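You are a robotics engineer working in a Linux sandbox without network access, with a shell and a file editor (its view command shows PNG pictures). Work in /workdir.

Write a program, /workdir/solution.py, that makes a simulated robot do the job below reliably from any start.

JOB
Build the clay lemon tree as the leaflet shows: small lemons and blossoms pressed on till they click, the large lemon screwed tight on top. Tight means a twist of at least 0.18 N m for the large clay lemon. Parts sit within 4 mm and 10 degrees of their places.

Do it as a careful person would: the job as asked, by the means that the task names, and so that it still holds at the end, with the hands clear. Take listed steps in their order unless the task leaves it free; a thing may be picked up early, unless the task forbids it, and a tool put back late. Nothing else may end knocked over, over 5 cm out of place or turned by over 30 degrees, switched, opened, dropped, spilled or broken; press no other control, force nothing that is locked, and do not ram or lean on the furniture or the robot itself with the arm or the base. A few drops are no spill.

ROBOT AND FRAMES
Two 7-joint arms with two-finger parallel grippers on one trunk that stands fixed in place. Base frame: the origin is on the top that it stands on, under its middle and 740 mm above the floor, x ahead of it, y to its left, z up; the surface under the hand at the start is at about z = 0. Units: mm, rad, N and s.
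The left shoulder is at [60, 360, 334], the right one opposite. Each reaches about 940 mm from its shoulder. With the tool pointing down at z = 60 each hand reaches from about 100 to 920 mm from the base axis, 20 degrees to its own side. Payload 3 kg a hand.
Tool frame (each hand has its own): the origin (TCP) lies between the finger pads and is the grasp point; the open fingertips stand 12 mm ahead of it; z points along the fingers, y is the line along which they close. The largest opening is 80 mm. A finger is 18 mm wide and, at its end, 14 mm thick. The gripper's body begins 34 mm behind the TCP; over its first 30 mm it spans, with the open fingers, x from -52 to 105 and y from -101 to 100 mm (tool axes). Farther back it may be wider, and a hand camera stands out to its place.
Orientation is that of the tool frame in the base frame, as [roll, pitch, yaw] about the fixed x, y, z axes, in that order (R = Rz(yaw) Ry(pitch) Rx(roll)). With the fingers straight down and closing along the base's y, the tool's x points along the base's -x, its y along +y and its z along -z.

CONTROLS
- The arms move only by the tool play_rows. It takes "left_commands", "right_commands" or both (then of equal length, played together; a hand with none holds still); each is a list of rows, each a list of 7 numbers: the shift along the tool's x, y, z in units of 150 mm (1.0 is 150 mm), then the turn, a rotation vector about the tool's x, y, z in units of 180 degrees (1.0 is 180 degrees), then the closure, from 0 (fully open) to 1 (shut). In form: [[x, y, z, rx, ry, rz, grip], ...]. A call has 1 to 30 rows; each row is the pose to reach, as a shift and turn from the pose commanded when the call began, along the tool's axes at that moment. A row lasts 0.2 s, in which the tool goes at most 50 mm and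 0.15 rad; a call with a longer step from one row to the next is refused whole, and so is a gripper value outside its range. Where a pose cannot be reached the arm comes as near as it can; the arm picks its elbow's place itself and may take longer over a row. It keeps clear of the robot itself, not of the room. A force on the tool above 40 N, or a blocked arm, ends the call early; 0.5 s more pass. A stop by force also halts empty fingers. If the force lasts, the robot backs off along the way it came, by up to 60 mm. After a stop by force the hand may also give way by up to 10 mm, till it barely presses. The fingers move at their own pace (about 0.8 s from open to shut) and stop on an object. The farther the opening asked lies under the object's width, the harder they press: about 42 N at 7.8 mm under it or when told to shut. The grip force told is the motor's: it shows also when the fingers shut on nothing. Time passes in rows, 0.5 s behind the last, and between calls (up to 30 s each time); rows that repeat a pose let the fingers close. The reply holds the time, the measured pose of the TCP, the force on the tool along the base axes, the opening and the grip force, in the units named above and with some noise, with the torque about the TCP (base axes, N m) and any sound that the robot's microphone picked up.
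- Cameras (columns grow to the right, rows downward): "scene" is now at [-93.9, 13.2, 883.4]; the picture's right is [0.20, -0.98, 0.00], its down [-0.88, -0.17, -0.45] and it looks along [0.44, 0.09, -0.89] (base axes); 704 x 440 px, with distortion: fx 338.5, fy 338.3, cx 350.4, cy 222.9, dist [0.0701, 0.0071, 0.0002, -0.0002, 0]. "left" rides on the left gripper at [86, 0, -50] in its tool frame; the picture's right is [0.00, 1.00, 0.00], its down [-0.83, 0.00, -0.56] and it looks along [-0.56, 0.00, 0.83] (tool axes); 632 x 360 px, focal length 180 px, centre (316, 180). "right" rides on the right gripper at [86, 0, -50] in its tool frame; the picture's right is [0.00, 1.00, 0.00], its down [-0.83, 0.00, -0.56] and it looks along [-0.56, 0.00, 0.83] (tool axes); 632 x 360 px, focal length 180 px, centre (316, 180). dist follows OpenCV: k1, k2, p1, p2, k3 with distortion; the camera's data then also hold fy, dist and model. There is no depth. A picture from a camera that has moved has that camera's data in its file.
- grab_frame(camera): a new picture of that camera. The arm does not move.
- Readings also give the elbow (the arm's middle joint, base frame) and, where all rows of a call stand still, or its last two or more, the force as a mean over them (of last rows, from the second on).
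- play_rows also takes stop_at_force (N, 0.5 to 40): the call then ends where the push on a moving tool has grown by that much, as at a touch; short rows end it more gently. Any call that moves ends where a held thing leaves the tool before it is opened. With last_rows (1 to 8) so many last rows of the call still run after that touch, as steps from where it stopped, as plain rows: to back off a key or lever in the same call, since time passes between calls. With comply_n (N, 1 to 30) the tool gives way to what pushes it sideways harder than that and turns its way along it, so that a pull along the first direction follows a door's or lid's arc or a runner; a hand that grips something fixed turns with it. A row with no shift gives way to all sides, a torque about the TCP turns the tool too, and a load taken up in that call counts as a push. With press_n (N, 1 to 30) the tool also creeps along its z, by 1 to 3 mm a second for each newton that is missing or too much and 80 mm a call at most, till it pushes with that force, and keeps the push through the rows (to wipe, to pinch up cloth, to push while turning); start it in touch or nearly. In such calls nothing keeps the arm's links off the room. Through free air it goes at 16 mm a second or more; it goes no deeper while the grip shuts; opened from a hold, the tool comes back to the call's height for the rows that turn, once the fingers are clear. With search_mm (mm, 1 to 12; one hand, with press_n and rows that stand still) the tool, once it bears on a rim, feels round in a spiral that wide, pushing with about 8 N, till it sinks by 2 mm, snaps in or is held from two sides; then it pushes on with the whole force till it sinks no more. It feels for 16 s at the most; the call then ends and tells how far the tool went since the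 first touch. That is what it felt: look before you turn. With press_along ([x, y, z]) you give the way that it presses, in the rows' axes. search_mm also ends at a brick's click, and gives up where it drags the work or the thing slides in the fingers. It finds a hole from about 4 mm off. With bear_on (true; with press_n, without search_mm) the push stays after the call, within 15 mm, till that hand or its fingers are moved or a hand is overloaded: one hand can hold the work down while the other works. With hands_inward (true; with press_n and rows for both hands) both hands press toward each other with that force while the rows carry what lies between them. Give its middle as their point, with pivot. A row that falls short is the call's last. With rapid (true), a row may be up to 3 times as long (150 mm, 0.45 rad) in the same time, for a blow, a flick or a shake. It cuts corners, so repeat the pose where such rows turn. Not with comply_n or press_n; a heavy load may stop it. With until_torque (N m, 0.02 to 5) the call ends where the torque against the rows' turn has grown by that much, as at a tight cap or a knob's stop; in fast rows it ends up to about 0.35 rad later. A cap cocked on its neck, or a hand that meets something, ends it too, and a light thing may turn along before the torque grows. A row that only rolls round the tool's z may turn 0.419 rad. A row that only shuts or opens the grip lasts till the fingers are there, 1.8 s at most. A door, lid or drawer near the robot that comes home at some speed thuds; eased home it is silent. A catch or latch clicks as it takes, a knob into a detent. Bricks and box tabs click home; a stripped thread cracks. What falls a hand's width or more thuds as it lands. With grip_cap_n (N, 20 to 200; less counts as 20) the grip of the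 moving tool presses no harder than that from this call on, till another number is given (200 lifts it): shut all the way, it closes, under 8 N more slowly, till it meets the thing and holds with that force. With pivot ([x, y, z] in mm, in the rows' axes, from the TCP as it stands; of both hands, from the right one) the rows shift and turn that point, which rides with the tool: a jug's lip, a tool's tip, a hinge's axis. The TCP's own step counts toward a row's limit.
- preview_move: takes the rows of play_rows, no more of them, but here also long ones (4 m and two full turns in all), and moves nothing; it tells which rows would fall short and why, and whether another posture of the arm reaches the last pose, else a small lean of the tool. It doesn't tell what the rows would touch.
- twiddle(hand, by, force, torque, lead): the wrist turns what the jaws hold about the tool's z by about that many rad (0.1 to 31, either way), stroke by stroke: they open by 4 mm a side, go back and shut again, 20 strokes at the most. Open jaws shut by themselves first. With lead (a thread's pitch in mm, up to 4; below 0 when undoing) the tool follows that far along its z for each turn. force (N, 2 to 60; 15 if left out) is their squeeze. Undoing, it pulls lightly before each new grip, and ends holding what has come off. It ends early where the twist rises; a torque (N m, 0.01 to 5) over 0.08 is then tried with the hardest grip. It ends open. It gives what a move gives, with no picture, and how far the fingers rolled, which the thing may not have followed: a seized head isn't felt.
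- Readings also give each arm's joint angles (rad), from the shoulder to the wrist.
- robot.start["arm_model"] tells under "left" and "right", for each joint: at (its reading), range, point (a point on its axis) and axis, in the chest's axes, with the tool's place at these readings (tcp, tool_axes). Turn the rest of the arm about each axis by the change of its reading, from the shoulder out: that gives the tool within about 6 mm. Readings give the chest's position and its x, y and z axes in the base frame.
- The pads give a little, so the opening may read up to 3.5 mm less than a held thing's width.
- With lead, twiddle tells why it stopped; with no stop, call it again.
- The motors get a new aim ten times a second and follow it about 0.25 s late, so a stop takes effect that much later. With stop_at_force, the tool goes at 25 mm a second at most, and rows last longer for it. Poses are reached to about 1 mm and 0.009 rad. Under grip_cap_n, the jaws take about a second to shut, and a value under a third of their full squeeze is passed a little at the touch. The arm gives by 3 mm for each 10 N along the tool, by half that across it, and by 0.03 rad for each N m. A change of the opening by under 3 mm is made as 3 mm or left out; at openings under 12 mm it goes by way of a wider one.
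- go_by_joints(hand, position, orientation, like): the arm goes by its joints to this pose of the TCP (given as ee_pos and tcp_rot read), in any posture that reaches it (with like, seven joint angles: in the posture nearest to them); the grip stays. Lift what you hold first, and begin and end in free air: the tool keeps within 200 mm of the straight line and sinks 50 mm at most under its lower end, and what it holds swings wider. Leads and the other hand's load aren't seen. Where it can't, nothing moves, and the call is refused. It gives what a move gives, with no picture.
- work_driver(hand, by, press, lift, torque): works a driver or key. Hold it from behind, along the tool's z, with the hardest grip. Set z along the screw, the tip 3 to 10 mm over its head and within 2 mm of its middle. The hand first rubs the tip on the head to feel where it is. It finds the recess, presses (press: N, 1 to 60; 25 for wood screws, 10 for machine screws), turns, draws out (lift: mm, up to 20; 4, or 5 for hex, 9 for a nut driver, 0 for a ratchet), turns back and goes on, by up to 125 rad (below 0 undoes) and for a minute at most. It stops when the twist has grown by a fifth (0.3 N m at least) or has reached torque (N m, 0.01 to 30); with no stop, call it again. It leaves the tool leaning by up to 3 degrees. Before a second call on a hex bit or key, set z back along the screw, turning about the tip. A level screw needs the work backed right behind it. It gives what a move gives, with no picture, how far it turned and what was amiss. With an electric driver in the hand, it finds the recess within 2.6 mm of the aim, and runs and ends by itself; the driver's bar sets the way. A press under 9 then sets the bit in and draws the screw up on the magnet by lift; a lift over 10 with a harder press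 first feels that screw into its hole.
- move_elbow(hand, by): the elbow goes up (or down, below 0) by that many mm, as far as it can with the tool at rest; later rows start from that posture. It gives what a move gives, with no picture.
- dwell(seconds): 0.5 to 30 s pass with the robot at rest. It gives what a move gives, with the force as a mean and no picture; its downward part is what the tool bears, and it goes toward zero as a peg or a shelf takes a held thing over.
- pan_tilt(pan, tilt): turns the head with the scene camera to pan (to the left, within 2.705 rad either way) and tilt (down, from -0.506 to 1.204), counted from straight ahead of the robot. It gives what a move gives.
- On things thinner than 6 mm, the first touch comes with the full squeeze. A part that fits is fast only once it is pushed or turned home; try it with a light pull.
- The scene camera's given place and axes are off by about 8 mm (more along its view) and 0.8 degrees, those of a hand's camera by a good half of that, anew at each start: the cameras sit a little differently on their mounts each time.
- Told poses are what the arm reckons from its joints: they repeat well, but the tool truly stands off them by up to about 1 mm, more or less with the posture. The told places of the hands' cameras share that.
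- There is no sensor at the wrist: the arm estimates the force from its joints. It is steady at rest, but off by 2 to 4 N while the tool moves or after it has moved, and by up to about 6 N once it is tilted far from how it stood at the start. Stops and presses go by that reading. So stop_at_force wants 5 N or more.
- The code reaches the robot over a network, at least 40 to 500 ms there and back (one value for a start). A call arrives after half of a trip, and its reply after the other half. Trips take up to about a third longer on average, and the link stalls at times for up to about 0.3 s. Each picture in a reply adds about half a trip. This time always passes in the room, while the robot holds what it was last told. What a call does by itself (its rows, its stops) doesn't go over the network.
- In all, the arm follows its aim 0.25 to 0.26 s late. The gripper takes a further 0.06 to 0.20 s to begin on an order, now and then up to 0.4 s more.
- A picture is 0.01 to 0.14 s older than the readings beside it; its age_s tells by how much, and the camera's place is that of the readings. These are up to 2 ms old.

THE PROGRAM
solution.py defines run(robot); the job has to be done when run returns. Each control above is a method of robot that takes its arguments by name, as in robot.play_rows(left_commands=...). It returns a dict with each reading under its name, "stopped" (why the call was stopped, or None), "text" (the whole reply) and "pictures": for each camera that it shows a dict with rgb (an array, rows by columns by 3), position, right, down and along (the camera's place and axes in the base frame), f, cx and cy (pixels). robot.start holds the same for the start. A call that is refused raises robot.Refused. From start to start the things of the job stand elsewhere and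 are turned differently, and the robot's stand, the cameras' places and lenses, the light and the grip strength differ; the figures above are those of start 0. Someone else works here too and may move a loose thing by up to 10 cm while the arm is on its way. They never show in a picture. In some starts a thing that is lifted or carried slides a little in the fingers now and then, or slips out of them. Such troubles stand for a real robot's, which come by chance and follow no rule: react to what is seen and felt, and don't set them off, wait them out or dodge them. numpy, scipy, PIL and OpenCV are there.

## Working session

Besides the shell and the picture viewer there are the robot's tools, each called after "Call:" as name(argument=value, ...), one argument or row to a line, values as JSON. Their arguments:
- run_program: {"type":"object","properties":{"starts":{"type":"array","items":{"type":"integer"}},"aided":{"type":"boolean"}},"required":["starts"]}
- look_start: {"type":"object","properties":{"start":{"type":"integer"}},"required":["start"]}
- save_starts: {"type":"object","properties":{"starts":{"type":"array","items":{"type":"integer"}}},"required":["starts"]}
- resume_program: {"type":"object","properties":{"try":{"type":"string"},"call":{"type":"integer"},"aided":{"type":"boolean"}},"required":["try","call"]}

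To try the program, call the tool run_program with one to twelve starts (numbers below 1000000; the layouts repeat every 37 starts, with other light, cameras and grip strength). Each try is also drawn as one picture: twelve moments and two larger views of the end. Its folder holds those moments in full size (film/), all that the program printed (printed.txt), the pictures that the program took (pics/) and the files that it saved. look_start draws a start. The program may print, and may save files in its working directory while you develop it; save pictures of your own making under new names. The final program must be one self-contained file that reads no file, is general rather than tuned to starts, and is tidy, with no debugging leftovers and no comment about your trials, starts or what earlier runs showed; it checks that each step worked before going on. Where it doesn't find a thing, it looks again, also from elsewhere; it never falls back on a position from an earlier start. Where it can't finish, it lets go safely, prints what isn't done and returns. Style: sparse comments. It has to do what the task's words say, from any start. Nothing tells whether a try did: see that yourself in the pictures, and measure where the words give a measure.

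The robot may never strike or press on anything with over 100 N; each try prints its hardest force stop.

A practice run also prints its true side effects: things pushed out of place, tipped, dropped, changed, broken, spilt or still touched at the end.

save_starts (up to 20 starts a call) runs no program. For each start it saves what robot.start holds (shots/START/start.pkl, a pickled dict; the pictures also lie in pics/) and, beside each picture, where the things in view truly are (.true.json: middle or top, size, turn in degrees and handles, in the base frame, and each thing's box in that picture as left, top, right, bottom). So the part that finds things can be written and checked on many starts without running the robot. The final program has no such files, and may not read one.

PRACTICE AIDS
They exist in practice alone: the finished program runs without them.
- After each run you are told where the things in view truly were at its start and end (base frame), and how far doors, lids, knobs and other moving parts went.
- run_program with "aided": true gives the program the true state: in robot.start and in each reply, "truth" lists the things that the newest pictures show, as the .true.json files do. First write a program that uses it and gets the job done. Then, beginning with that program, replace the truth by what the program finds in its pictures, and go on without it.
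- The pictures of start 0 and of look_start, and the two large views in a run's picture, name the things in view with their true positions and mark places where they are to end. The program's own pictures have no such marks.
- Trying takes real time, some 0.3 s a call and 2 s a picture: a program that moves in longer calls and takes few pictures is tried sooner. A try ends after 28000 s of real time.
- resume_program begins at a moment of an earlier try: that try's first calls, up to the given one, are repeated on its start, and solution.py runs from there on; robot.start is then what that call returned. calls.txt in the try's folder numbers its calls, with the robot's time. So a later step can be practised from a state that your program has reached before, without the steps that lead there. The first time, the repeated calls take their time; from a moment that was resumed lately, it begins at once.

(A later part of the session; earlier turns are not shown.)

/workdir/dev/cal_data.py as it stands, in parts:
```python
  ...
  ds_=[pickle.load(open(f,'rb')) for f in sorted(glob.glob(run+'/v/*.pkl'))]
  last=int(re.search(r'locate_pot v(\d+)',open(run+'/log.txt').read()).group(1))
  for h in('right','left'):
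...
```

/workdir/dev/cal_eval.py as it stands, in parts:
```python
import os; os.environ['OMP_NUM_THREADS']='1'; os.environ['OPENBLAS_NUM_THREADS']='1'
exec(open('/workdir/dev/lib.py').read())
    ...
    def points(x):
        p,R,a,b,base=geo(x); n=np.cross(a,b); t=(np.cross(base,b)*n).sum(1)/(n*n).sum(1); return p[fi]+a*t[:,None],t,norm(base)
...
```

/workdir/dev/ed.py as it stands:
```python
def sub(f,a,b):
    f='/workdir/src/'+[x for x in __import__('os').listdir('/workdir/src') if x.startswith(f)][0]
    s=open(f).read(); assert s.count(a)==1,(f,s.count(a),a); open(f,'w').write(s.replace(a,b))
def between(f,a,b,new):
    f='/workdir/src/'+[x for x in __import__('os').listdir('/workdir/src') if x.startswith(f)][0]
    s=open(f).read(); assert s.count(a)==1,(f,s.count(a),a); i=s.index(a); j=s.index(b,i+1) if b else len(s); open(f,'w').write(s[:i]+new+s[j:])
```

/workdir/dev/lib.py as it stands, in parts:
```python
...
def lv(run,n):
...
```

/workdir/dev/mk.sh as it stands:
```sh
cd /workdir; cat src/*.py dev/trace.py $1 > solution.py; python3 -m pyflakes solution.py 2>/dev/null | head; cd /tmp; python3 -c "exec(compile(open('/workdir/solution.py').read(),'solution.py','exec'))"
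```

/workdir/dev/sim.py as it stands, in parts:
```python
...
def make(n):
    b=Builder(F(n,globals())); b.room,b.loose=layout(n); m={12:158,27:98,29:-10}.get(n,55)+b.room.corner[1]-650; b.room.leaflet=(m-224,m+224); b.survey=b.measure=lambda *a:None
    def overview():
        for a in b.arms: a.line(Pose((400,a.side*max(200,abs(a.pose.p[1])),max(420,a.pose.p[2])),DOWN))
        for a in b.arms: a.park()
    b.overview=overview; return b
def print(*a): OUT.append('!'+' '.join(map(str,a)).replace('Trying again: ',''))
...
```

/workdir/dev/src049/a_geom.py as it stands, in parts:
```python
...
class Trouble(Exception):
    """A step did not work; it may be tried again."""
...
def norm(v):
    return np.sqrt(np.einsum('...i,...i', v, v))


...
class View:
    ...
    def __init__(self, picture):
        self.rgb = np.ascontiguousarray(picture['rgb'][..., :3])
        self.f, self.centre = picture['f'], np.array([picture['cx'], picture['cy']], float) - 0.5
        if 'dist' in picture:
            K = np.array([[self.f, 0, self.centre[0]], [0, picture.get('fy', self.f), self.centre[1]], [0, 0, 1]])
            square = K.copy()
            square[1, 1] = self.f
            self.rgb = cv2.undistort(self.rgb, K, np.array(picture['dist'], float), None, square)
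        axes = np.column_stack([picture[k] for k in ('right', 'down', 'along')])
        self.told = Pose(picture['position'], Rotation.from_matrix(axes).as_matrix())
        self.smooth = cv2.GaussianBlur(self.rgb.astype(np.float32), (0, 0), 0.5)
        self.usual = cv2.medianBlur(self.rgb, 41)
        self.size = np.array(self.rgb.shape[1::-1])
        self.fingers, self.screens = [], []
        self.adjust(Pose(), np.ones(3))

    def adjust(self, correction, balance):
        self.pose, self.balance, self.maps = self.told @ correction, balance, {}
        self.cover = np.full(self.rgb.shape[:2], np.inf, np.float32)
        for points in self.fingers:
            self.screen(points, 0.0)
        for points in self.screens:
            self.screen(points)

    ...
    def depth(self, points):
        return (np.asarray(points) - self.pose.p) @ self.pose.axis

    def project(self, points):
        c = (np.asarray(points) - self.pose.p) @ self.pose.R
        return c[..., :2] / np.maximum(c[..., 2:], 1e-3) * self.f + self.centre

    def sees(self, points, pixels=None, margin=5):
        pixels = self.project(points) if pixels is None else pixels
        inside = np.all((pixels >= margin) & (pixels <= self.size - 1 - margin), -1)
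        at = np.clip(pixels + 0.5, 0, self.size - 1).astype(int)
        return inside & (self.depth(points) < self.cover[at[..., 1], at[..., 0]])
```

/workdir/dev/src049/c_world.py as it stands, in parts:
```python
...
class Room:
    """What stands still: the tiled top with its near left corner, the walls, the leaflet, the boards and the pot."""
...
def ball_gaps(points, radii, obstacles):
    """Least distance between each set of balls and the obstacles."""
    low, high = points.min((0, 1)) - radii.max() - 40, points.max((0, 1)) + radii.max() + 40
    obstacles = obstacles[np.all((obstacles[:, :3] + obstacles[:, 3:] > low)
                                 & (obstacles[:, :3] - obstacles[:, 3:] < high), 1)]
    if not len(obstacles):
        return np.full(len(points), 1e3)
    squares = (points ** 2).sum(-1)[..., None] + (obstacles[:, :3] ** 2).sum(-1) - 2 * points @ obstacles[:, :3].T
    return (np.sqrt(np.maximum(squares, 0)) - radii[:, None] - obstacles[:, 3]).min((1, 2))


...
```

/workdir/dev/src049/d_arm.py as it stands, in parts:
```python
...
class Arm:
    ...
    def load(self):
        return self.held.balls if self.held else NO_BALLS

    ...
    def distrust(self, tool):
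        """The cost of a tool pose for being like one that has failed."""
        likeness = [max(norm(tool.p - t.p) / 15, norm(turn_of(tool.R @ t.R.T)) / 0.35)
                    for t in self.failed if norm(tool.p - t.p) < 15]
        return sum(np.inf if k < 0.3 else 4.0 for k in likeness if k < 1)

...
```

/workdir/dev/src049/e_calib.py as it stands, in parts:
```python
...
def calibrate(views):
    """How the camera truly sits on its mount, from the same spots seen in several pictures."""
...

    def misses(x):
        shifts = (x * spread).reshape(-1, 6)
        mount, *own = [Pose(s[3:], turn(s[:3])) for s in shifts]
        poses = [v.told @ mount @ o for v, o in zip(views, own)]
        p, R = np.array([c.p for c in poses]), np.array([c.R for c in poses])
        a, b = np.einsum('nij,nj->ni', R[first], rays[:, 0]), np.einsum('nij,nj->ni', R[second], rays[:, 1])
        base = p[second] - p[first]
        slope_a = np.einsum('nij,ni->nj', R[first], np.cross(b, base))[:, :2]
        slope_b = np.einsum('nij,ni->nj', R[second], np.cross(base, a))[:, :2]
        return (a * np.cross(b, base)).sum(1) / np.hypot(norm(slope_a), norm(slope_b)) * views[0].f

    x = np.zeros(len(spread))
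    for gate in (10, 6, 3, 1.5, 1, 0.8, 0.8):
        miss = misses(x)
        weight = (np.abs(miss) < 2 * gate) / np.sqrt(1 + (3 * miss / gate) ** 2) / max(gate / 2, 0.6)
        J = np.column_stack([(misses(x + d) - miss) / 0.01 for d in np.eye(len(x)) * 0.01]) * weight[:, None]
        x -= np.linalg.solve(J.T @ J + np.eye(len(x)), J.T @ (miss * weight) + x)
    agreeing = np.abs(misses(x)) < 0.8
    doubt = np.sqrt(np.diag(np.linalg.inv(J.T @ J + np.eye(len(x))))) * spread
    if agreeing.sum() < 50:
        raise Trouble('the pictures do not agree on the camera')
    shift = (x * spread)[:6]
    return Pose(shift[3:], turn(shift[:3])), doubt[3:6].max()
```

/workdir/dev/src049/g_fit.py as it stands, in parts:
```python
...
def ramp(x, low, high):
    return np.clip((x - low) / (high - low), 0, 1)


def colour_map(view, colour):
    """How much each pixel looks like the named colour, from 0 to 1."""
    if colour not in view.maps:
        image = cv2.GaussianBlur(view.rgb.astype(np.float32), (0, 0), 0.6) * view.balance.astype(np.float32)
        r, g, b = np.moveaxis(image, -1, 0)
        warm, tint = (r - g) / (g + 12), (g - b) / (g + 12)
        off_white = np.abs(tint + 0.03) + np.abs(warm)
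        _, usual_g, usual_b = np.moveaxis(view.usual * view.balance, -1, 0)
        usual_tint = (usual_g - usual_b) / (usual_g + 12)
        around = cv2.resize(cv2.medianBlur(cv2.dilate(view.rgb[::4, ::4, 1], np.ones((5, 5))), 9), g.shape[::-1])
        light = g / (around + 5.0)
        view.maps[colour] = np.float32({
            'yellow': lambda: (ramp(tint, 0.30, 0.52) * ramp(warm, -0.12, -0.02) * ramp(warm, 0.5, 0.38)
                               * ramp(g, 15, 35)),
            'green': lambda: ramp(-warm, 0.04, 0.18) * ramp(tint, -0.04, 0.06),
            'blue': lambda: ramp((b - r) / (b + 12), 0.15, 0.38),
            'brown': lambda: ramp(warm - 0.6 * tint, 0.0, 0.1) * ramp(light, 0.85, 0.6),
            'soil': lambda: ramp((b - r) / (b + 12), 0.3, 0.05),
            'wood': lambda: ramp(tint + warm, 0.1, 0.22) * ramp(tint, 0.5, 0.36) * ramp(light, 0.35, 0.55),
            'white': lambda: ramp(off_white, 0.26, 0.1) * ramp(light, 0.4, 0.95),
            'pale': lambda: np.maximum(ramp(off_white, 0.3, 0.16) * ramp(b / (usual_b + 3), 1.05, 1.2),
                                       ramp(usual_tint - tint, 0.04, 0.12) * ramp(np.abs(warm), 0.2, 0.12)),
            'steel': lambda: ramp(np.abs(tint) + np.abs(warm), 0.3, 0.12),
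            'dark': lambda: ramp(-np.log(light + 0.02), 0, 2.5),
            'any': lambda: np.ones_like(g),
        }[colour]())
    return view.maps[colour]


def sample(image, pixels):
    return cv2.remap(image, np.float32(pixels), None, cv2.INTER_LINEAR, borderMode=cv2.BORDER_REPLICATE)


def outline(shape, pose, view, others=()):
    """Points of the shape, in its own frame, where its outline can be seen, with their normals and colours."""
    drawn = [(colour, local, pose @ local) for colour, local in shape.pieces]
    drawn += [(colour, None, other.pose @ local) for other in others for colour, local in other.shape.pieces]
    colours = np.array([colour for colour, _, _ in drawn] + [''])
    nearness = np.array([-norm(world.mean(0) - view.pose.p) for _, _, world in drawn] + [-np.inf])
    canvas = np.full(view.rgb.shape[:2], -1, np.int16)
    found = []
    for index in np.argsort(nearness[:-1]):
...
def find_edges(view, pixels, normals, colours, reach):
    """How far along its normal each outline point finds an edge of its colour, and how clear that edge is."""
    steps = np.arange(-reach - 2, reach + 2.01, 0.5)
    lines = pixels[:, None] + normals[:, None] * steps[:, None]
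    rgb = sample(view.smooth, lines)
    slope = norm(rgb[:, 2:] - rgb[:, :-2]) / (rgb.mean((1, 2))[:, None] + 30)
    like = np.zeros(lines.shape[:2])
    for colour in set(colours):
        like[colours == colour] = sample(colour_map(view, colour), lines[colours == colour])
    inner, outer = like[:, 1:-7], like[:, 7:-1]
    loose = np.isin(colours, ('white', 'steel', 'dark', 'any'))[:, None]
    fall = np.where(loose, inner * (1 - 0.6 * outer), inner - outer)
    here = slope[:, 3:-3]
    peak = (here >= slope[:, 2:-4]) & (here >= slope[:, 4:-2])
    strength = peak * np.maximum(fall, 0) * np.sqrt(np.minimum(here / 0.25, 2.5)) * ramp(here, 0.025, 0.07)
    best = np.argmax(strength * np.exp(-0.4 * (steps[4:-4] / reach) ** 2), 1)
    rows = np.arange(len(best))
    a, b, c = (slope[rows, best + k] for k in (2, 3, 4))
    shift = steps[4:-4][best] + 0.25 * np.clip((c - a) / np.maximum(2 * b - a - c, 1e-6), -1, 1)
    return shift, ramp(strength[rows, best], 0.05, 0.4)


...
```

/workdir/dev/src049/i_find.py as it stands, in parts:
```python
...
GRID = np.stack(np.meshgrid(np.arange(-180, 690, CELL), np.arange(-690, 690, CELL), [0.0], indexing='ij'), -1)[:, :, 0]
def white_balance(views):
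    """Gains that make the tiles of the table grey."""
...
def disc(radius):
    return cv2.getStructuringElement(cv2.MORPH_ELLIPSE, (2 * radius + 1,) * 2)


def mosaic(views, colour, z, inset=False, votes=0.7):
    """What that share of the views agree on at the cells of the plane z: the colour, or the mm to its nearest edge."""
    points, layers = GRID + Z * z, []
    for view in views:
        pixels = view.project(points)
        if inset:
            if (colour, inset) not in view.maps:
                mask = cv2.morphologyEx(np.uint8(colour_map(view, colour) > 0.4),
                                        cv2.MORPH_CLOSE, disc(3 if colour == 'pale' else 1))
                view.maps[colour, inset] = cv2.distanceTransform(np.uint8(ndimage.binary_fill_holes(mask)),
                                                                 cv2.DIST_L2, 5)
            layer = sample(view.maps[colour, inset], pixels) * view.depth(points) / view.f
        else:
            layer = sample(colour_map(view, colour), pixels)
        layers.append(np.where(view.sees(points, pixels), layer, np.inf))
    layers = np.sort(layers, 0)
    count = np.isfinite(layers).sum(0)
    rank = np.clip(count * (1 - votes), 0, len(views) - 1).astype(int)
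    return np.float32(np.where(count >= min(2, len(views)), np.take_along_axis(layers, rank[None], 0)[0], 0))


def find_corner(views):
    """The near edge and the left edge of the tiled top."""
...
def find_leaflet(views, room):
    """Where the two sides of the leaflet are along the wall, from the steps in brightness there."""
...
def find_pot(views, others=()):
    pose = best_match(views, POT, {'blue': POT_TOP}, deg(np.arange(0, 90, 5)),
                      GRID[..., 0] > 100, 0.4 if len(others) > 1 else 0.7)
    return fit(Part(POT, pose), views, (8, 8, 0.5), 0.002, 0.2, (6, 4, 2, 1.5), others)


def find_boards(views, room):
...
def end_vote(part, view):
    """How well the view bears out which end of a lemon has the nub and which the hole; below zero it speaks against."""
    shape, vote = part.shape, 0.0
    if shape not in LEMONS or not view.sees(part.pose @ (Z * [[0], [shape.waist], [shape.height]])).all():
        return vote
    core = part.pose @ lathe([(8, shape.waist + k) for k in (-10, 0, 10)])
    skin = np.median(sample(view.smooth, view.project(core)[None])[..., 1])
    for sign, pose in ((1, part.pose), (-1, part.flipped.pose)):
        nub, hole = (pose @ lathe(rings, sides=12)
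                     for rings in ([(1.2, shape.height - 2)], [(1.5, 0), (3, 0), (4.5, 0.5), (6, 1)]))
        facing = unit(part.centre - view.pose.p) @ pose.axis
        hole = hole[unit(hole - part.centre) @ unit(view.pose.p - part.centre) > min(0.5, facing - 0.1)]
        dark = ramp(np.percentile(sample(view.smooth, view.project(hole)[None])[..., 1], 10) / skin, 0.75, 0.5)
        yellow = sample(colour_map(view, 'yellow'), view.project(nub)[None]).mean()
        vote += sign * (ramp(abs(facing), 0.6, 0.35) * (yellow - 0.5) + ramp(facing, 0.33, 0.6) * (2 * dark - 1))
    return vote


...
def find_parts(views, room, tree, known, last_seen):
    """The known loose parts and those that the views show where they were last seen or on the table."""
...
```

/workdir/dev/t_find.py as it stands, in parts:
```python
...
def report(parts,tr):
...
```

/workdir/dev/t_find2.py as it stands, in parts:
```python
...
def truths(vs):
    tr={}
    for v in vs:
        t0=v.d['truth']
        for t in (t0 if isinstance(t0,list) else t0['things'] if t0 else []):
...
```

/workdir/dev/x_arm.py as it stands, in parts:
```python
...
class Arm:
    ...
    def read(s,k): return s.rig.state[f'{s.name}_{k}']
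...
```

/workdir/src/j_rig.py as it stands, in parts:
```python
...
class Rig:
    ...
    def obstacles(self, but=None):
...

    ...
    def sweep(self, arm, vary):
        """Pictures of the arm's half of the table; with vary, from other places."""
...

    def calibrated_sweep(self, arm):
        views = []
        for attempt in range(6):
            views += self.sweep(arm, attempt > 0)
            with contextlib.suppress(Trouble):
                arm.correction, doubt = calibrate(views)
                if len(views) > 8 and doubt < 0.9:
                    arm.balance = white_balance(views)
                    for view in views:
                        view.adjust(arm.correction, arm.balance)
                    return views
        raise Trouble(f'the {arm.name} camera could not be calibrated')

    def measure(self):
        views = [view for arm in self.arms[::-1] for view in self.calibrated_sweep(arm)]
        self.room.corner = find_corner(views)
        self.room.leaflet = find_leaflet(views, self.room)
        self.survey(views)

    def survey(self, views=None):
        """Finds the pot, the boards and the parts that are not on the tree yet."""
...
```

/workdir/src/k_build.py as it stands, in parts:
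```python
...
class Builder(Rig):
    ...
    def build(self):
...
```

```bash
cd /workdir && cat > /tmp/e.py <<'E'
exec(open('/workdir/dev/ed.py').read())
sub('e',"""    def misses(x):
        shifts""","""    def meetings(x):
        \"\"\"By how many pixels the two rays of each spot miss each other, and at what height they meet.\"\"\"
        shifts""")
sub('e',"""        base = p[second] - p[first]
""","""        base, normal = p[second] - p[first], np.cross(a, b)
""")
sub('e',"""        return (a * np.cross(b, base)).sum(1) / np.hypot(norm(slope_a), norm(slope_b)) * views[0].f
""","""        depth = (np.cross(base, b) * normal).sum(1) / (norm(normal) ** 2 + 1e-12)
        return ((base * normal).sum(1) / np.hypot(norm(slope_a), norm(slope_b)) * views[0].f,
                np.where(depth > 80, p[first, 2] + depth * a[:, 2], -np.inf))
""")
between('e',"    for gate in (10, 6, 3, 1.5","        x -= np.linalg","""    for gate in (10, 6, 4, 3, 2, 1.5, 1.2, 1, 0.8, 0.8, 0.8, 0.8):
        miss, height = meetings(x)
        likely = (np.abs(miss) < 2 * gate) & (height > -5 - 3 * gate)
        weight = likely / np.sqrt(1 + (3 * miss / gate) ** 2) / max(gate / 2, 0.6)
        J = np.column_stack([(meetings(x + d)[0] - miss) / 0.01 * weight for d in np.eye(len(x)) * 0.01])
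""")
sub('e',"""    agreeing = np.abs(misses(x)) < 0.8
""","")
sub('e',"if agreeing.sum() < 50:","if np.sum(likely & (np.abs(miss) < 0.8)) < 50:")
sub('a',"""        self.usual = cv2.medianBlur(self.rgb, 41)
""","")
sub('g','''"""How much each pixel looks like the named colour, from 0 to 1."""''','''"""How much each pixel looks like the named colour, from 0 to 255."""''')
sub('g',"""        _, usual_g, usual_b = np.moveaxis(view.usual * view.balance, -1, 0)
        usual_tint = (usual_g - usual_b) / (usual_g + 12)
""","")
sub('g',"""        light = g / (around + 5.0)
        view.maps[colour] = np.float32({
""","""        light = g / (around + np.float32(5))

        def pale():
            _, usual_g, usual_b = np.moveaxis(cv2.medianBlur(view.rgb, 41) * view.balance, -1, 0)
            usual_tint = (usual_g - usual_b) / (usual_g + 12)
            return np.maximum(ramp(off_white, 0.3, 0.16) * ramp(b / (usual_b + 3), 1.05, 1.2),
                              ramp(usual_tint - tint, 0.04, 0.12) * ramp(np.abs(warm), 0.2, 0.12))

        view.maps[colour] = np.uint8(255.5 * {
""")
between('g',"            'pale': lambda","            'steel'","            'pale': pale,\n")
sub('g',"""def outline(shape""","""def likeness(view, colour, pixels):
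    return sample(colour_map(view, colour), pixels) / np.float32(255)


def outline(shape""")
sub('g',"sample(colour_map(view, colour), lines[colours == colour])","likeness(view, colour, lines[colours == colour])")
between('i',"            if (colour, inset) not in view.maps:","    count = np.isfinite","""            mask = cv2.morphologyEx(np.uint8(colour_map(view, colour) > 101),
                                    cv2.MORPH_CLOSE, disc(3 if colour == 'pale' else 1))
            insets = cv2.distanceTransform(np.uint8(ndimage.binary_fill_holes(mask)), cv2.DIST_L2, 5)
            layer[:] = sample(insets, pixels) * view.depth(points) / view.f
        else:
            layer[:] = likeness(view, colour, pixels)
        layer[~view.sees(points, pixels)] = np.inf
    layers.sort(0)
""")
sub('i',"""    points, layers = GRID + Z * z, []
    for view in views:
        pixels""","""    points, layers = GRID + Z * z, np.empty((len(views), *GRID.shape[:2]), np.float32)
    for view, layer in zip(views, layers):
        pixels""")
sub('i',"sample(colour_map(view, 'yellow'), view.project(nub)[None]).mean()","likeness(view, 'yellow', view.project(nub)[None]).mean()")
sub('d',"""        likeness = [max(""","""        distances = [max(""")
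sub('d',"""                    for t in self.failed if norm(tool.p - t.p) < 15]
        return sum(np.inf if k < 0.3 else 4.0 for k in likeness if k < 1)""","""                     for t in self.failed if norm(tool.p - t.p) < 15]
        return sum(np.inf if k < 0.3 else 4.0 for k in distances if k < 1)""")
between('j',"    def calibrated_sweep","    def measure",'''    def calibrated_sweep(self, arm):
        """Calibrates the arm's camera on at least two sweeps, and gives enough of their pictures for a survey."""
        views = self.sweep(arm, False)
        for _ in range(5):
            views += self.sweep(arm, True)
            with contextlib.suppress(Trouble):
                correction, doubt = calibrate(views)
                if len(views) > 8 and doubt < 0.9:
                    arm.correction, arm.balance = correction, white_balance(views)
                    for view in views:
                        view.adjust(arm.correction, arm.balance)
                    return views[:7]
        raise Trouble(f'the {arm.name} camera could not be calibrated')

''')
E
cat dev/ed.py; cp -r src dev/src051; python /tmp/e.py; sed -n 20,65p src/e_calib.py; sed -n 20,42p src/i_find.py; sed -n 6,46p src/g_fit.py; sed -n 55,75p src/j_rig.py; cat dev/t_find2.py
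```

```text
def sub(f,a,b):
    f='/workdir/src/'+[x for x in __import__('os').listdir('/workdir/src') if x.startswith(f)][0]
    s=open(f).read(); assert s.count(a)==1,(f,s.count(a),a); open(f,'w').write(s.replace(a,b))
def between(f,a,b,new):
    f='/workdir/src/'+[x for x in __import__('os').listdir('/workdir/src') if x.startswith(f)][0]
    s=open(f).read(); assert s.count(a)==1,(f,s.count(a),a); i=s.index(a); j=s.index(b,i+1) if b else len(s); open(f,'w').write(s[:i]+new+s[j:])

def calibrate(views):
    """How the camera truly sits on its mount, from the same spots seen in several pictures."""
    found = [features(v) for v in views]
    first, second, rays = [], [], []
    for i, j in itertools.combinations([k for k, f in enumerate(found) if f[1] is not None], 2):
        for best, rival in cv2.BFMatcher().knnMatch(found[i][1], found[j][1], k=2):
            if best.distance < 0.8 * rival.distance:
                first.append(i)
                second.append(j)
                rays.append([(*(found[k][0][n] - views[k].centre) / views[k].f, 1)
                             for k, n in ((i, best.queryIdx), (j, best.trainIdx))])
    if len(rays) < 60:
        raise Trouble('too few spots to calibrate the camera')
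    first, second, rays = np.array(first), np.array(second), np.array(rays)
    spread = np.concatenate([[0.01] * 3, [5.0] * 3, np.tile([0.0008] * 3 + [0.35] * 3, len(views))])

    def meetings(x):
        """By how many pixels the two rays of each spot miss each other, and at what height they meet."""
        shifts = (x * spread).reshape(-1, 6)
        mount, *own = [Pose(s[3:], turn(s[:3])) for s in shifts]
        poses = [v.told @ mount @ o for v, o in zip(views, own)]
        p, R = np.array([c.p for c in poses]), np.array([c.R for c in poses])
        a, b = np.einsum('nij,nj->ni', R[first], rays[:, 0]), np.einsum('nij,nj->ni', R[second], rays[:, 1])
        base, normal = p[second] - p[first], np.cross(a, b)
        slope_a = np.einsum('nij,ni->nj', R[first], np.cross(b, base))[:, :2]
        slope_b = np.einsum('nij,ni->nj', R[second], np.cross(base, a))[:, :2]
        depth = (np.cross(base, b) * normal).sum(1) / (norm(normal) ** 2 + 1e-12)
        return ((base * normal).sum(1) / np.hypot(norm(slope_a), norm(slope_b)) * views[0].f,
                np.where(depth > 80, p[first, 2] + depth * a[:, 2], -np.inf))

    x = np.zeros(len(spread))
    for gate in (10, 6, 4, 3, 2, 1.5, 1.2, 1, 0.8, 0.8, 0.8, 0.8):
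        miss, height = meetings(x)
        likely = (np.abs(miss) < 2 * gate) & (height > -5 - 3 * gate)
        weight = likely / np.sqrt(1 + (3 * miss / gate) ** 2) / max(gate / 2, 0.6)
        J = np.column_stack([(meetings(x + d)[0] - miss) / 0.01 * weight for d in np.eye(len(x)) * 0.01])
        x -= np.linalg.solve(J.T @ J + np.eye(len(x)), J.T @ (miss * weight) + x)
    doubt = np.sqrt(np.diag(np.linalg.inv(J.T @ J + np.eye(len(x))))) * spread
    if np.sum(likely & (np.abs(miss) < 0.8)) < 50:
        raise Trouble('the pictures do not agree on the camera')
    shift = (x * spread)[:6]
    return Pose(shift[3:], turn(shift[:3])), doubt[3:6].max()

    return cv2.getStructuringElement(cv2.MORPH_ELLIPSE, (2 * radius + 1,) * 2)


def mosaic(views, colour, z, inset=False, votes=0.7):
    """What that share of the views agree on at the cells of the plane z: the colour, or the mm to its nearest edge."""
    points, layers = GRID + Z * z, np.empty((len(views), *GRID.shape[:2]), np.float32)
    for view, layer in zip(views, layers):
        pixels = view.project(points)
        if inset:
            mask = cv2.morphologyEx(np.uint8(colour_map(view, colour) > 101),
                                    cv2.MORPH_CLOSE, disc(3 if colour == 'pale' else 1))
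            insets = cv2.distanceTransform(np.uint8(ndimage.binary_fill_holes(mask)), cv2.DIST_L2, 5)
            layer[:] = sample(insets, pixels) * view.depth(points) / view.f
        else:
            layer[:] = likeness(view, colour, pixels)
        layer[~view.sees(points, pixels)] = np.inf
    layers.sort(0)
    count = np.isfinite(layers).sum(0)
    rank = np.clip(count * (1 - votes), 0, len(views) - 1).astype(int)
    return np.float32(np.where(count >= min(2, len(views)), np.take_along_axis(layers, rank[None], 0)[0], 0))


def find_corner(views):


def colour_map(view, colour):
    """How much each pixel looks like the named colour, from 0 to 255."""
    if colour not in view.maps:
        image = cv2.GaussianBlur(view.rgb.astype(np.float32), (0, 0), 0.6) * view.balance.astype(np.float32)
        r, g, b = np.moveaxis(image, -1, 0)
        warm, tint = (r - g) / (g + 12), (g - b) / (g + 12)
        off_white = np.abs(tint + 0.03) + np.abs(warm)
        around = cv2.resize(cv2.medianBlur(cv2.dilate(view.rgb[::4, ::4, 1], np.ones((5, 5))), 9), g.shape[::-1])
        light = g / (around + np.float32(5))

        def pale():
            _, usual_g, usual_b = np.moveaxis(cv2.medianBlur(view.rgb, 41) * view.balance, -1, 0)
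            usual_tint = (usual_g - usual_b) / (usual_g + 12)
            return np.maximum(ramp(off_white, 0.3, 0.16) * ramp(b / (usual_b + 3), 1.05, 1.2),
                              ramp(usual_tint - tint, 0.04, 0.12) * ramp(np.abs(warm), 0.2, 0.12))

        view.maps[colour] = np.uint8(255.5 * {
            'yellow': lambda: (ramp(tint, 0.30, 0.52) * ramp(warm, -0.12, -0.02) * ramp(warm, 0.5, 0.38)
                               * ramp(g, 15, 35)),
            'green': lambda: ramp(-warm, 0.04, 0.18) * ramp(tint, -0.04, 0.06),
            'blue': lambda: ramp((b - r) / (b + 12), 0.15, 0.38),
            'brown': lambda: ramp(warm - 0.6 * tint, 0.0, 0.1) * ramp(light, 0.85, 0.6),
            'soil': lambda: ramp((b - r) / (b + 12), 0.3, 0.05),
            'wood': lambda: ramp(tint + warm, 0.1, 0.22) * ramp(tint, 0.5, 0.36) * ramp(light, 0.35, 0.55),
            'white': lambda: ramp(off_white, 0.26, 0.1) * ramp(light, 0.4, 0.95),
            'pale': pale,
            'steel': lambda: ramp(np.abs(tint) + np.abs(warm), 0.3, 0.12),
            'dark': lambda: ramp(-np.log(light + 0.02), 0, 2.5),
            'any': lambda: np.ones_like(g),
        }[colour]())
    return view.maps[colour]


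def sample(image, pixels):
    return cv2.remap(image, np.float32(pixels), None, cv2.INTER_LINEAR, borderMode=cv2.BORDER_REPLICATE)


def likeness(view, colour, pixels):
    return sample(colour_map(view, colour), pixels) / np.float32(255)
        return views

    def calibrated_sweep(self, arm):
        """Calibrates the arm's camera on at least two sweeps, and gives enough of their pictures for a survey."""
        views = self.sweep(arm, False)
        for _ in range(5):
            views += self.sweep(arm, True)
            with contextlib.suppress(Trouble):
                correction, doubt = calibrate(views)
                if len(views) > 8 and doubt < 0.9:
                    arm.correction, arm.balance = correction, white_balance(views)
                    for view in views:
                        view.adjust(arm.correction, arm.balance)
                    return views[:7]
        raise Trouble(f'the {arm.name} camera could not be calibrated')

    def measure(self):
        views = [view for arm in self.arms[::-1] for view in self.calibrated_sweep(arm)]
        self.room.corner = find_corner(views)
        self.room.leaflet = find_leaflet(views, self.room)
        self.survey(views)
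exec(open('/workdir/dev/t_find.py').read().split('for n in map')[0])
import re
def truths(vs):
    tr={}
    for v in vs:
        t0=v.d['truth']
        for t in (t0 if isinstance(t0,list) else t0['things'] if t0 else []):
            if not any(norm(np.subtract(t['centre'],k))<5 for k in tr): tr[tuple(t['centre'])]=t
    return list(tr.values())
for arg in sys.argv[1:]:
    run,_,l=arg.partition('@'); run=glob.glob('runs/'+run)[0]
    vs,ck=first_survey(run); room=Room(); room.corner=ck['corner']; room.leaflet=find_leaflet(vs,room); tree=[]
    room.pot=[Part(POT,Pose(p,R)) for kk,n,p,R,*_ in ck['parts'] if kk=='pot'][0]
    room.boards=[Part(BOARDS[int(p[1]<0)],Pose(p,R)) for kk,n,p,R,*_ in ck['parts'] if kk=='board']
    if l: a,b=map(int,l.split('-')); vs=[lv(run,n) for n in range(a,b+1)]; tree=vs[-1].parts.get('tree',[])
    for v,p in itertools.product(vs,tree):
        for _,pts in p.shape.pieces: v.screen(p.pose@pts)
    t0=time.time(); parts=find_parts(vs,room,tree,[],[]); print(arg,len(parts)+len(tree),'found',round(time.time()-t0),'s')
    report(parts,[t for t in truths(vs) if t['centre'][2]<60])
```

```bash
cd /workdir && sed -n 1,25p dev/t_find.py | cut -c1-220; cat > dev/t_measure.py <<'E'
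import os; os.environ['OMP_NUM_THREADS']='1'; os.environ['OPENBLAS_NUM_THREADS']='1'
exec(open('/workdir/dev/t_find2.py').read().split('for arg in sys')[0])
import resource
mb=lambda:resource.getrusage(0).ru_maxrss//1024
run=sys.argv[1]; last=int(re.search(r'locate_pot v(\d+)',open(run+'/log.txt').read()).group(1)); out=[f'base {mb()}']; views=[]; t0=time.time()
hands=[pickle.load(open(f'{run}/v/{k:03d}.pkl','rb'))['hand'] for k in range(last+1)]
for h in('right','left'):
    vs=[lv(run,k) for k in range(last+1) if hands[k]==h]; c,d=calibrate(vs); b=white_balance(vs)
    for v in vs: v.adjust(c,b)
    views+=vs[:7]; del vs; out.append(f'{c.p.round(1)} {d:.2f} MB{mb()} {time.time()-t0:.0f}s')
room=Room(); room.corner=find_corner(views); room.leaflet=find_leaflet(views,room); room.pot=find_pot(views); room.boards=find_boards(views,room)
parts=find_parts(views,room,[],[],[]); print(run[-3:],*out,room.corner,int(room.leaflet[0]),len(parts),'min',round(min(p.score for p in parts),2),'MB',mb(),f'{time.time()-t0:.0f}s')
report(parts,[t for t in truths(views) if t['centre'][2]<60])
E
ls -d runs/051* | xargs -P 2 -n 1 python dev/t_measure.py 2>&1 | cut -c1-250
```

```text
exec(open('/workdir/dev/lib.py').read())
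NM={LEMON:'small clay lemon',BLOSSOM:'white clay blossom',LONG_TRUNK:'long trunk piece',SHORT_TRUNK:'short trunk piece',BIG_BRANCH:'large leafy branch',SMALL_BRANCH:'small leafy branch',BIG_LEMON:'x'}
def report(parts,tr):
    tr=[t for t in tr if 'pot' not in t['name']]
    for p in parts:
        c=p.pose@(Z*{BIG_BRANCH:10,SMALL_BRANCH:10}.get(p.shape,p.shape.height/2)); m=[t for t in tr if norm(c-t['centre'])<12 and t['name']==NM[p.shape]]
        tl=np.degrees(p.tilt)
        if m:
            tr.remove(m[0]); e=c-m[0]['centre']; dt=tl-m[0]['tilt']
            if 'trunk' in p.shape.name: dt=min(tl,180-tl)-min(m[0]['tilt'],180-m[0]['tilt'])
            if norm(e)>2.2 or abs(dt)>8 or p.score<.4: print('   ',p.shape.name,c.round(),'err',e.round(1),'tilt',round(tl),m[0]['tilt'],round(p.score,2))
        elif p.score<.5 or p.shape not in(LEMON,BIG_LEMON): print('    unlisted',p.shape.name,c.round(),round(tl),round(p.score,2))
    for t in tr: print('    MISSED',t['name'],t['centre'],t['tilt'])
for n in map(int,sys.argv[1:]):
    t0=time.time(); sv=View(pickle.load(open(SURV[n]+'/scene.pkl','rb'))['pictures']['scene']) if os.path.exists(SURV[n]+'/scene.pkl') else None
    sv.adjust(Pose(),white_balance([sv])); room=Room(); p0=find_pot([sv])
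    vs=survey(n); pot=find_pot(vs); room.pot=pot; room.corner=find_corner(vs)
    for v in vs: v.screen(pot.pose@POT.pieces[0][1]*1); v.screen(pot.pose@brick((-50,-50,0),(50,50,55)))
    bs=find_boards(vs,room); room.boards=bs
    tp=[t for t in truth(n) if 'pot' in t['name']][0]
    print(n,room.corner.round(),'scene pot',(p0.pose.p-pot.pose.p).round(),round(p0.score,2),'pot',(pot.pose.p-tp['centre'])[:2].round(1),round((np.degrees(pot.pose.yaw)-tp['yaw']+45)%90-45,1),round(pot.score,2),'boards'
    t0=time.time(); cands=parts=find_parts(vs,room,KIT); print('  ',len(parts),'found',len(cands),'cands',round(time.time()-t0,1),'s; best rejected',[(c.shape.name,round(c.score,2)) for c in sorted(cands,key=lambda c:-c.
    report(parts,truth(n))
662 base 101 [ 5.2 -0.2  2.3] 0.55 MB201 2s [-6.3  5.1  8.3] 0.47 MB243 5s [-102.  651.    0.] -129 18 min 0.55 MB 262 19s
659 base 101 [0.9 0.1 7.6] 0.43 MB216 4s [-1.5 -2.4  9.8] 0.46 MB263 9s [-105.  648.    0.] -189 18 min 0.54 MB 263 24s
680 base 102 [ 0.3  1.7 -6.7] 0.57 MB201 2s [-0.4  2.  -0.6] 0.53 MB243 4s [-102.  648.    0.] -162 18 min 0.62 MB 262 20s
681 base 102 [-0.1 -3.4  1.7] 0.43 MB217 4s [-2.  -0.9 -4.3] 0.47 MB264 9s [-105.  648.    0.] -162 18 min 0.56 MB 264 24s
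    blossom [162. -89.  12.] err [ 0.3 -0.1  2.2] tilt 71 69 0.74
683 base 102 [4.3 1.9 1.2] 0.45 MB217 4s [3.  5.7 1.8] 0.44 MB266 9s [-102.  651.    0.] -171 18 min 0.59 MB 266 26s
684 base 102 [ 2.2  1.8 11.4] 0.53 MB202 2s [ 4.1 -5.4 -9.6] 0.50 MB245 5s [-105.  651.    0.] -174 18 min 0.59 MB 261 20s
685 base 102 [1.  0.  7.4] 0.45 MB217 4s [ 1.  -0.6 -2.7] 0.52 MB256 8s [-54. 501.   0.] -342 18 min 0.59 MB 262 22s
    blossom [ 223. -459.   12.] err [1.2 1.7 1.9] tilt 80 69 0.66
687 base 102 [-3.8 -3.7  1.4] 0.56 MB201 2s [ 0.6 -1.3  4.6] 0.57 MB250 6s [-105.  651.    0.] -156 18 min 0.48 MB 263 22s
    small branch [ 397. -269.   19.] err [-1.   2.1  0.1] tilt 0 0 0.7
    small lemon [ 326. -177.   32.] err [-1.8  1.4  1.4] tilt 1 0 0.82
    small lemon [ 312. -279.   24.] err [-0.3  2.5 -1.3] tilt 83 84 0.82
    small lemon [ 326. -119.   32.] err [-2.4  1.4  1.4] tilt 4 0 0.79
    small lemon [ 268. -119.   33.] err [-1.8  0.8  1.5] tilt 6 0 0.77
    blossom [ 439. -128.   21.] err [-2.6  2.4  0.7] tilt 2 0 0.54
689 base 102 [-0.6 -2.3 -9.6] 0.58 MB201 2s [ 1.5 -0.1 -5.4] 0.52 MB245 5s [-105.  651.    0.] -207 18 min 0.48 MB 261 21s
    blossom [214. -63.  12.] err [0.9 1.7 1.8] tilt 63 68 0.48
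690 base 102 [ 7.9  4.9 -5.1] 0.46 MB216 4s [-5.3 -2.3  3.2] 0.47 MB262 8s [-102.  651.    0.] -192 18 min 0.59 MB 262 24s
693 base 102 [ 0.3 -0.9  1.5] 0.44 MB216 4s [ 0.8  1.5 -1.5] 0.58 MB240 6s [-102.  648.    0.] -126 18 min 0.59 MB 264 22s
694 base 102 [2.8 1.1 1.2] 0.49 MB213 3s [2.6 0.2 1.1] 0.43 MB264 9s [-153.  648.    0.] -171 18 min 0.58 MB 264 23s
```

```bash
cd /workdir; for n in 4 28; do python -c "
import sys,resource,runpy; sys.argv=['sim','$n']; runpy.run_path('dev/sim.py',run_name='__main__'); print(resource.getrusage(0).ru_maxrss//1024,'MB')" | cut -c1-200 & done; wait; sh dev/mk.sh; awk 'length>120' src/*.py
```

```text
28 ok 193s 547c [b2L-35c16>0] [lt0R-35c16>0] [sl87L-57c10>90] sl90L-60c15 st1L15c12 [ll96L143c13>90]
303 MB
4 ok 263s 505c [ll94R-105c7>90] [b65L-87c38>70] b68L-75c10 [b176L150c23>100] b68R60c14 sl89L90c9
197 MB
```

```bash
cd /workdir && cat > /tmp/t8.py <<'E'
import sys; sys.argv=['x']
exec(open('/workdir/dev/sim.py').read().split("if __name__")[0])
import resource,traceback
mb=lambda:resource.getrusage(0).ru_maxrss//1024
def wrap(n):
    f=globals()[n]
    def g(*a,**k):
        m=mb(); r=f(*a,**k)
        if mb()>m+12: sys.stdout.write(f"{n} {m}->{mb()} {[getattr(x,'shape',None) for x in a if isinstance(x,np.ndarray)]} {[f.name for f in traceback.extract_stack(limit=6)][:-1]}\n"); sys.stdout.flush()
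        return r
    globals()[n]=g
for n in 'ball_gaps box_gaps'.split(): wrap(n)
make(28).build()
E
timeout 150 python /tmp/t8.py
```

```text
ball_gaps 119->142 [(168, 16, 3), (16,), (847, 4)] ['plan_mount', 'plan_transfer', 'best_option', 'postures', 'link_gaps']
ball_gaps 153->176 [(18, 346, 3), (346,), (501, 4)] ['route', 'clear', 'gaps', 'hand_gaps', 'hand_gaps']
ball_gaps 176->190 [(36, 162, 3), (162,), (685, 4)] ['free', 'clear', 'gaps', 'hand_gaps', 'hand_gaps']
ball_gaps 190->233 [(369, 16, 3), (16,), (847, 4)] ['go_round', 'route', 'clear', 'gaps', 'link_gaps']
ball_gaps 233->289 [(533, 16, 3), (16,), (847, 4)] ['go_round', 'route', 'clear', 'gaps', 'link_gaps']
ball_gaps 289->303 [(575, 16, 3), (16,), (847, 4)] ['go_round', 'route', 'clear', 'gaps', 'link_gaps']
```

```bash
cd /workdir && cat > /tmp/e.py <<'E'
exec(open('/workdir/dev/ed.py').read())
sub('c','''    """Least distance between each set of balls and the obstacles."""
''','''    """Least distance between each set of balls and the obstacles."""
    if len(points) > 1 and points.size > 5000:
        return np.concatenate([ball_gaps(half, radii, obstacles) for half in np.array_split(points, 2)])
''')
E
python /tmp/e.py; grep -n "ball_gaps" src/*.py | cut -c1-190
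```

```text
src/c_world.py:112:            least = np.minimum(least, ball_gaps(points[:, -len(load):], load[:, 3], obstacles))
src/c_world.py:116:def ball_gaps(points, radii, obstacles):
src/c_world.py:119:        return np.concatenate([ball_gaps(half, radii, obstacles) for half in np.array_split(points, 2)])
src/d_arm.py:122:        least = np.minimum((self.rig.room.distance(links) - LINK_RADII).min(1), ball_gaps(links, LINK_RADII, obstacles))
src/d_arm.py:123:        least = np.minimum(least, ball_gaps(links, LINK_RADII, np.vstack([self.other.resting, self.other.column])) - 10)
src/d_arm.py:126:        return np.minimum(least, ball_gaps(links[:, FOREARM:], LINK_RADII[FOREARM:], self.column) - 5)
src/d_arm.py:134:                         ball_gaps(p[:, None] + outer[:, :3] @ R.transpose(0, 2, 1), outer[:, 3], zone))
src/h_plan.py:161:                                  ball_gaps(path, cover[:, 3], obstacles)) for path in paths], 0)
src/h_plan.py:227:            cost += 0.4 * np.clip(16 - ball_gaps(line, np.zeros(14), sights)[0], 0, 20)
src/i_find.py:196:    return ball_gaps(a.balls[None, :, :3], a.balls[:, 3], b.balls)[0] < -7
src/j_rig.py:157:        room = np.minimum(ball_gaps(spots[:, None] + Z * 15, np.zeros(1), self.obstacles(part)),
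```

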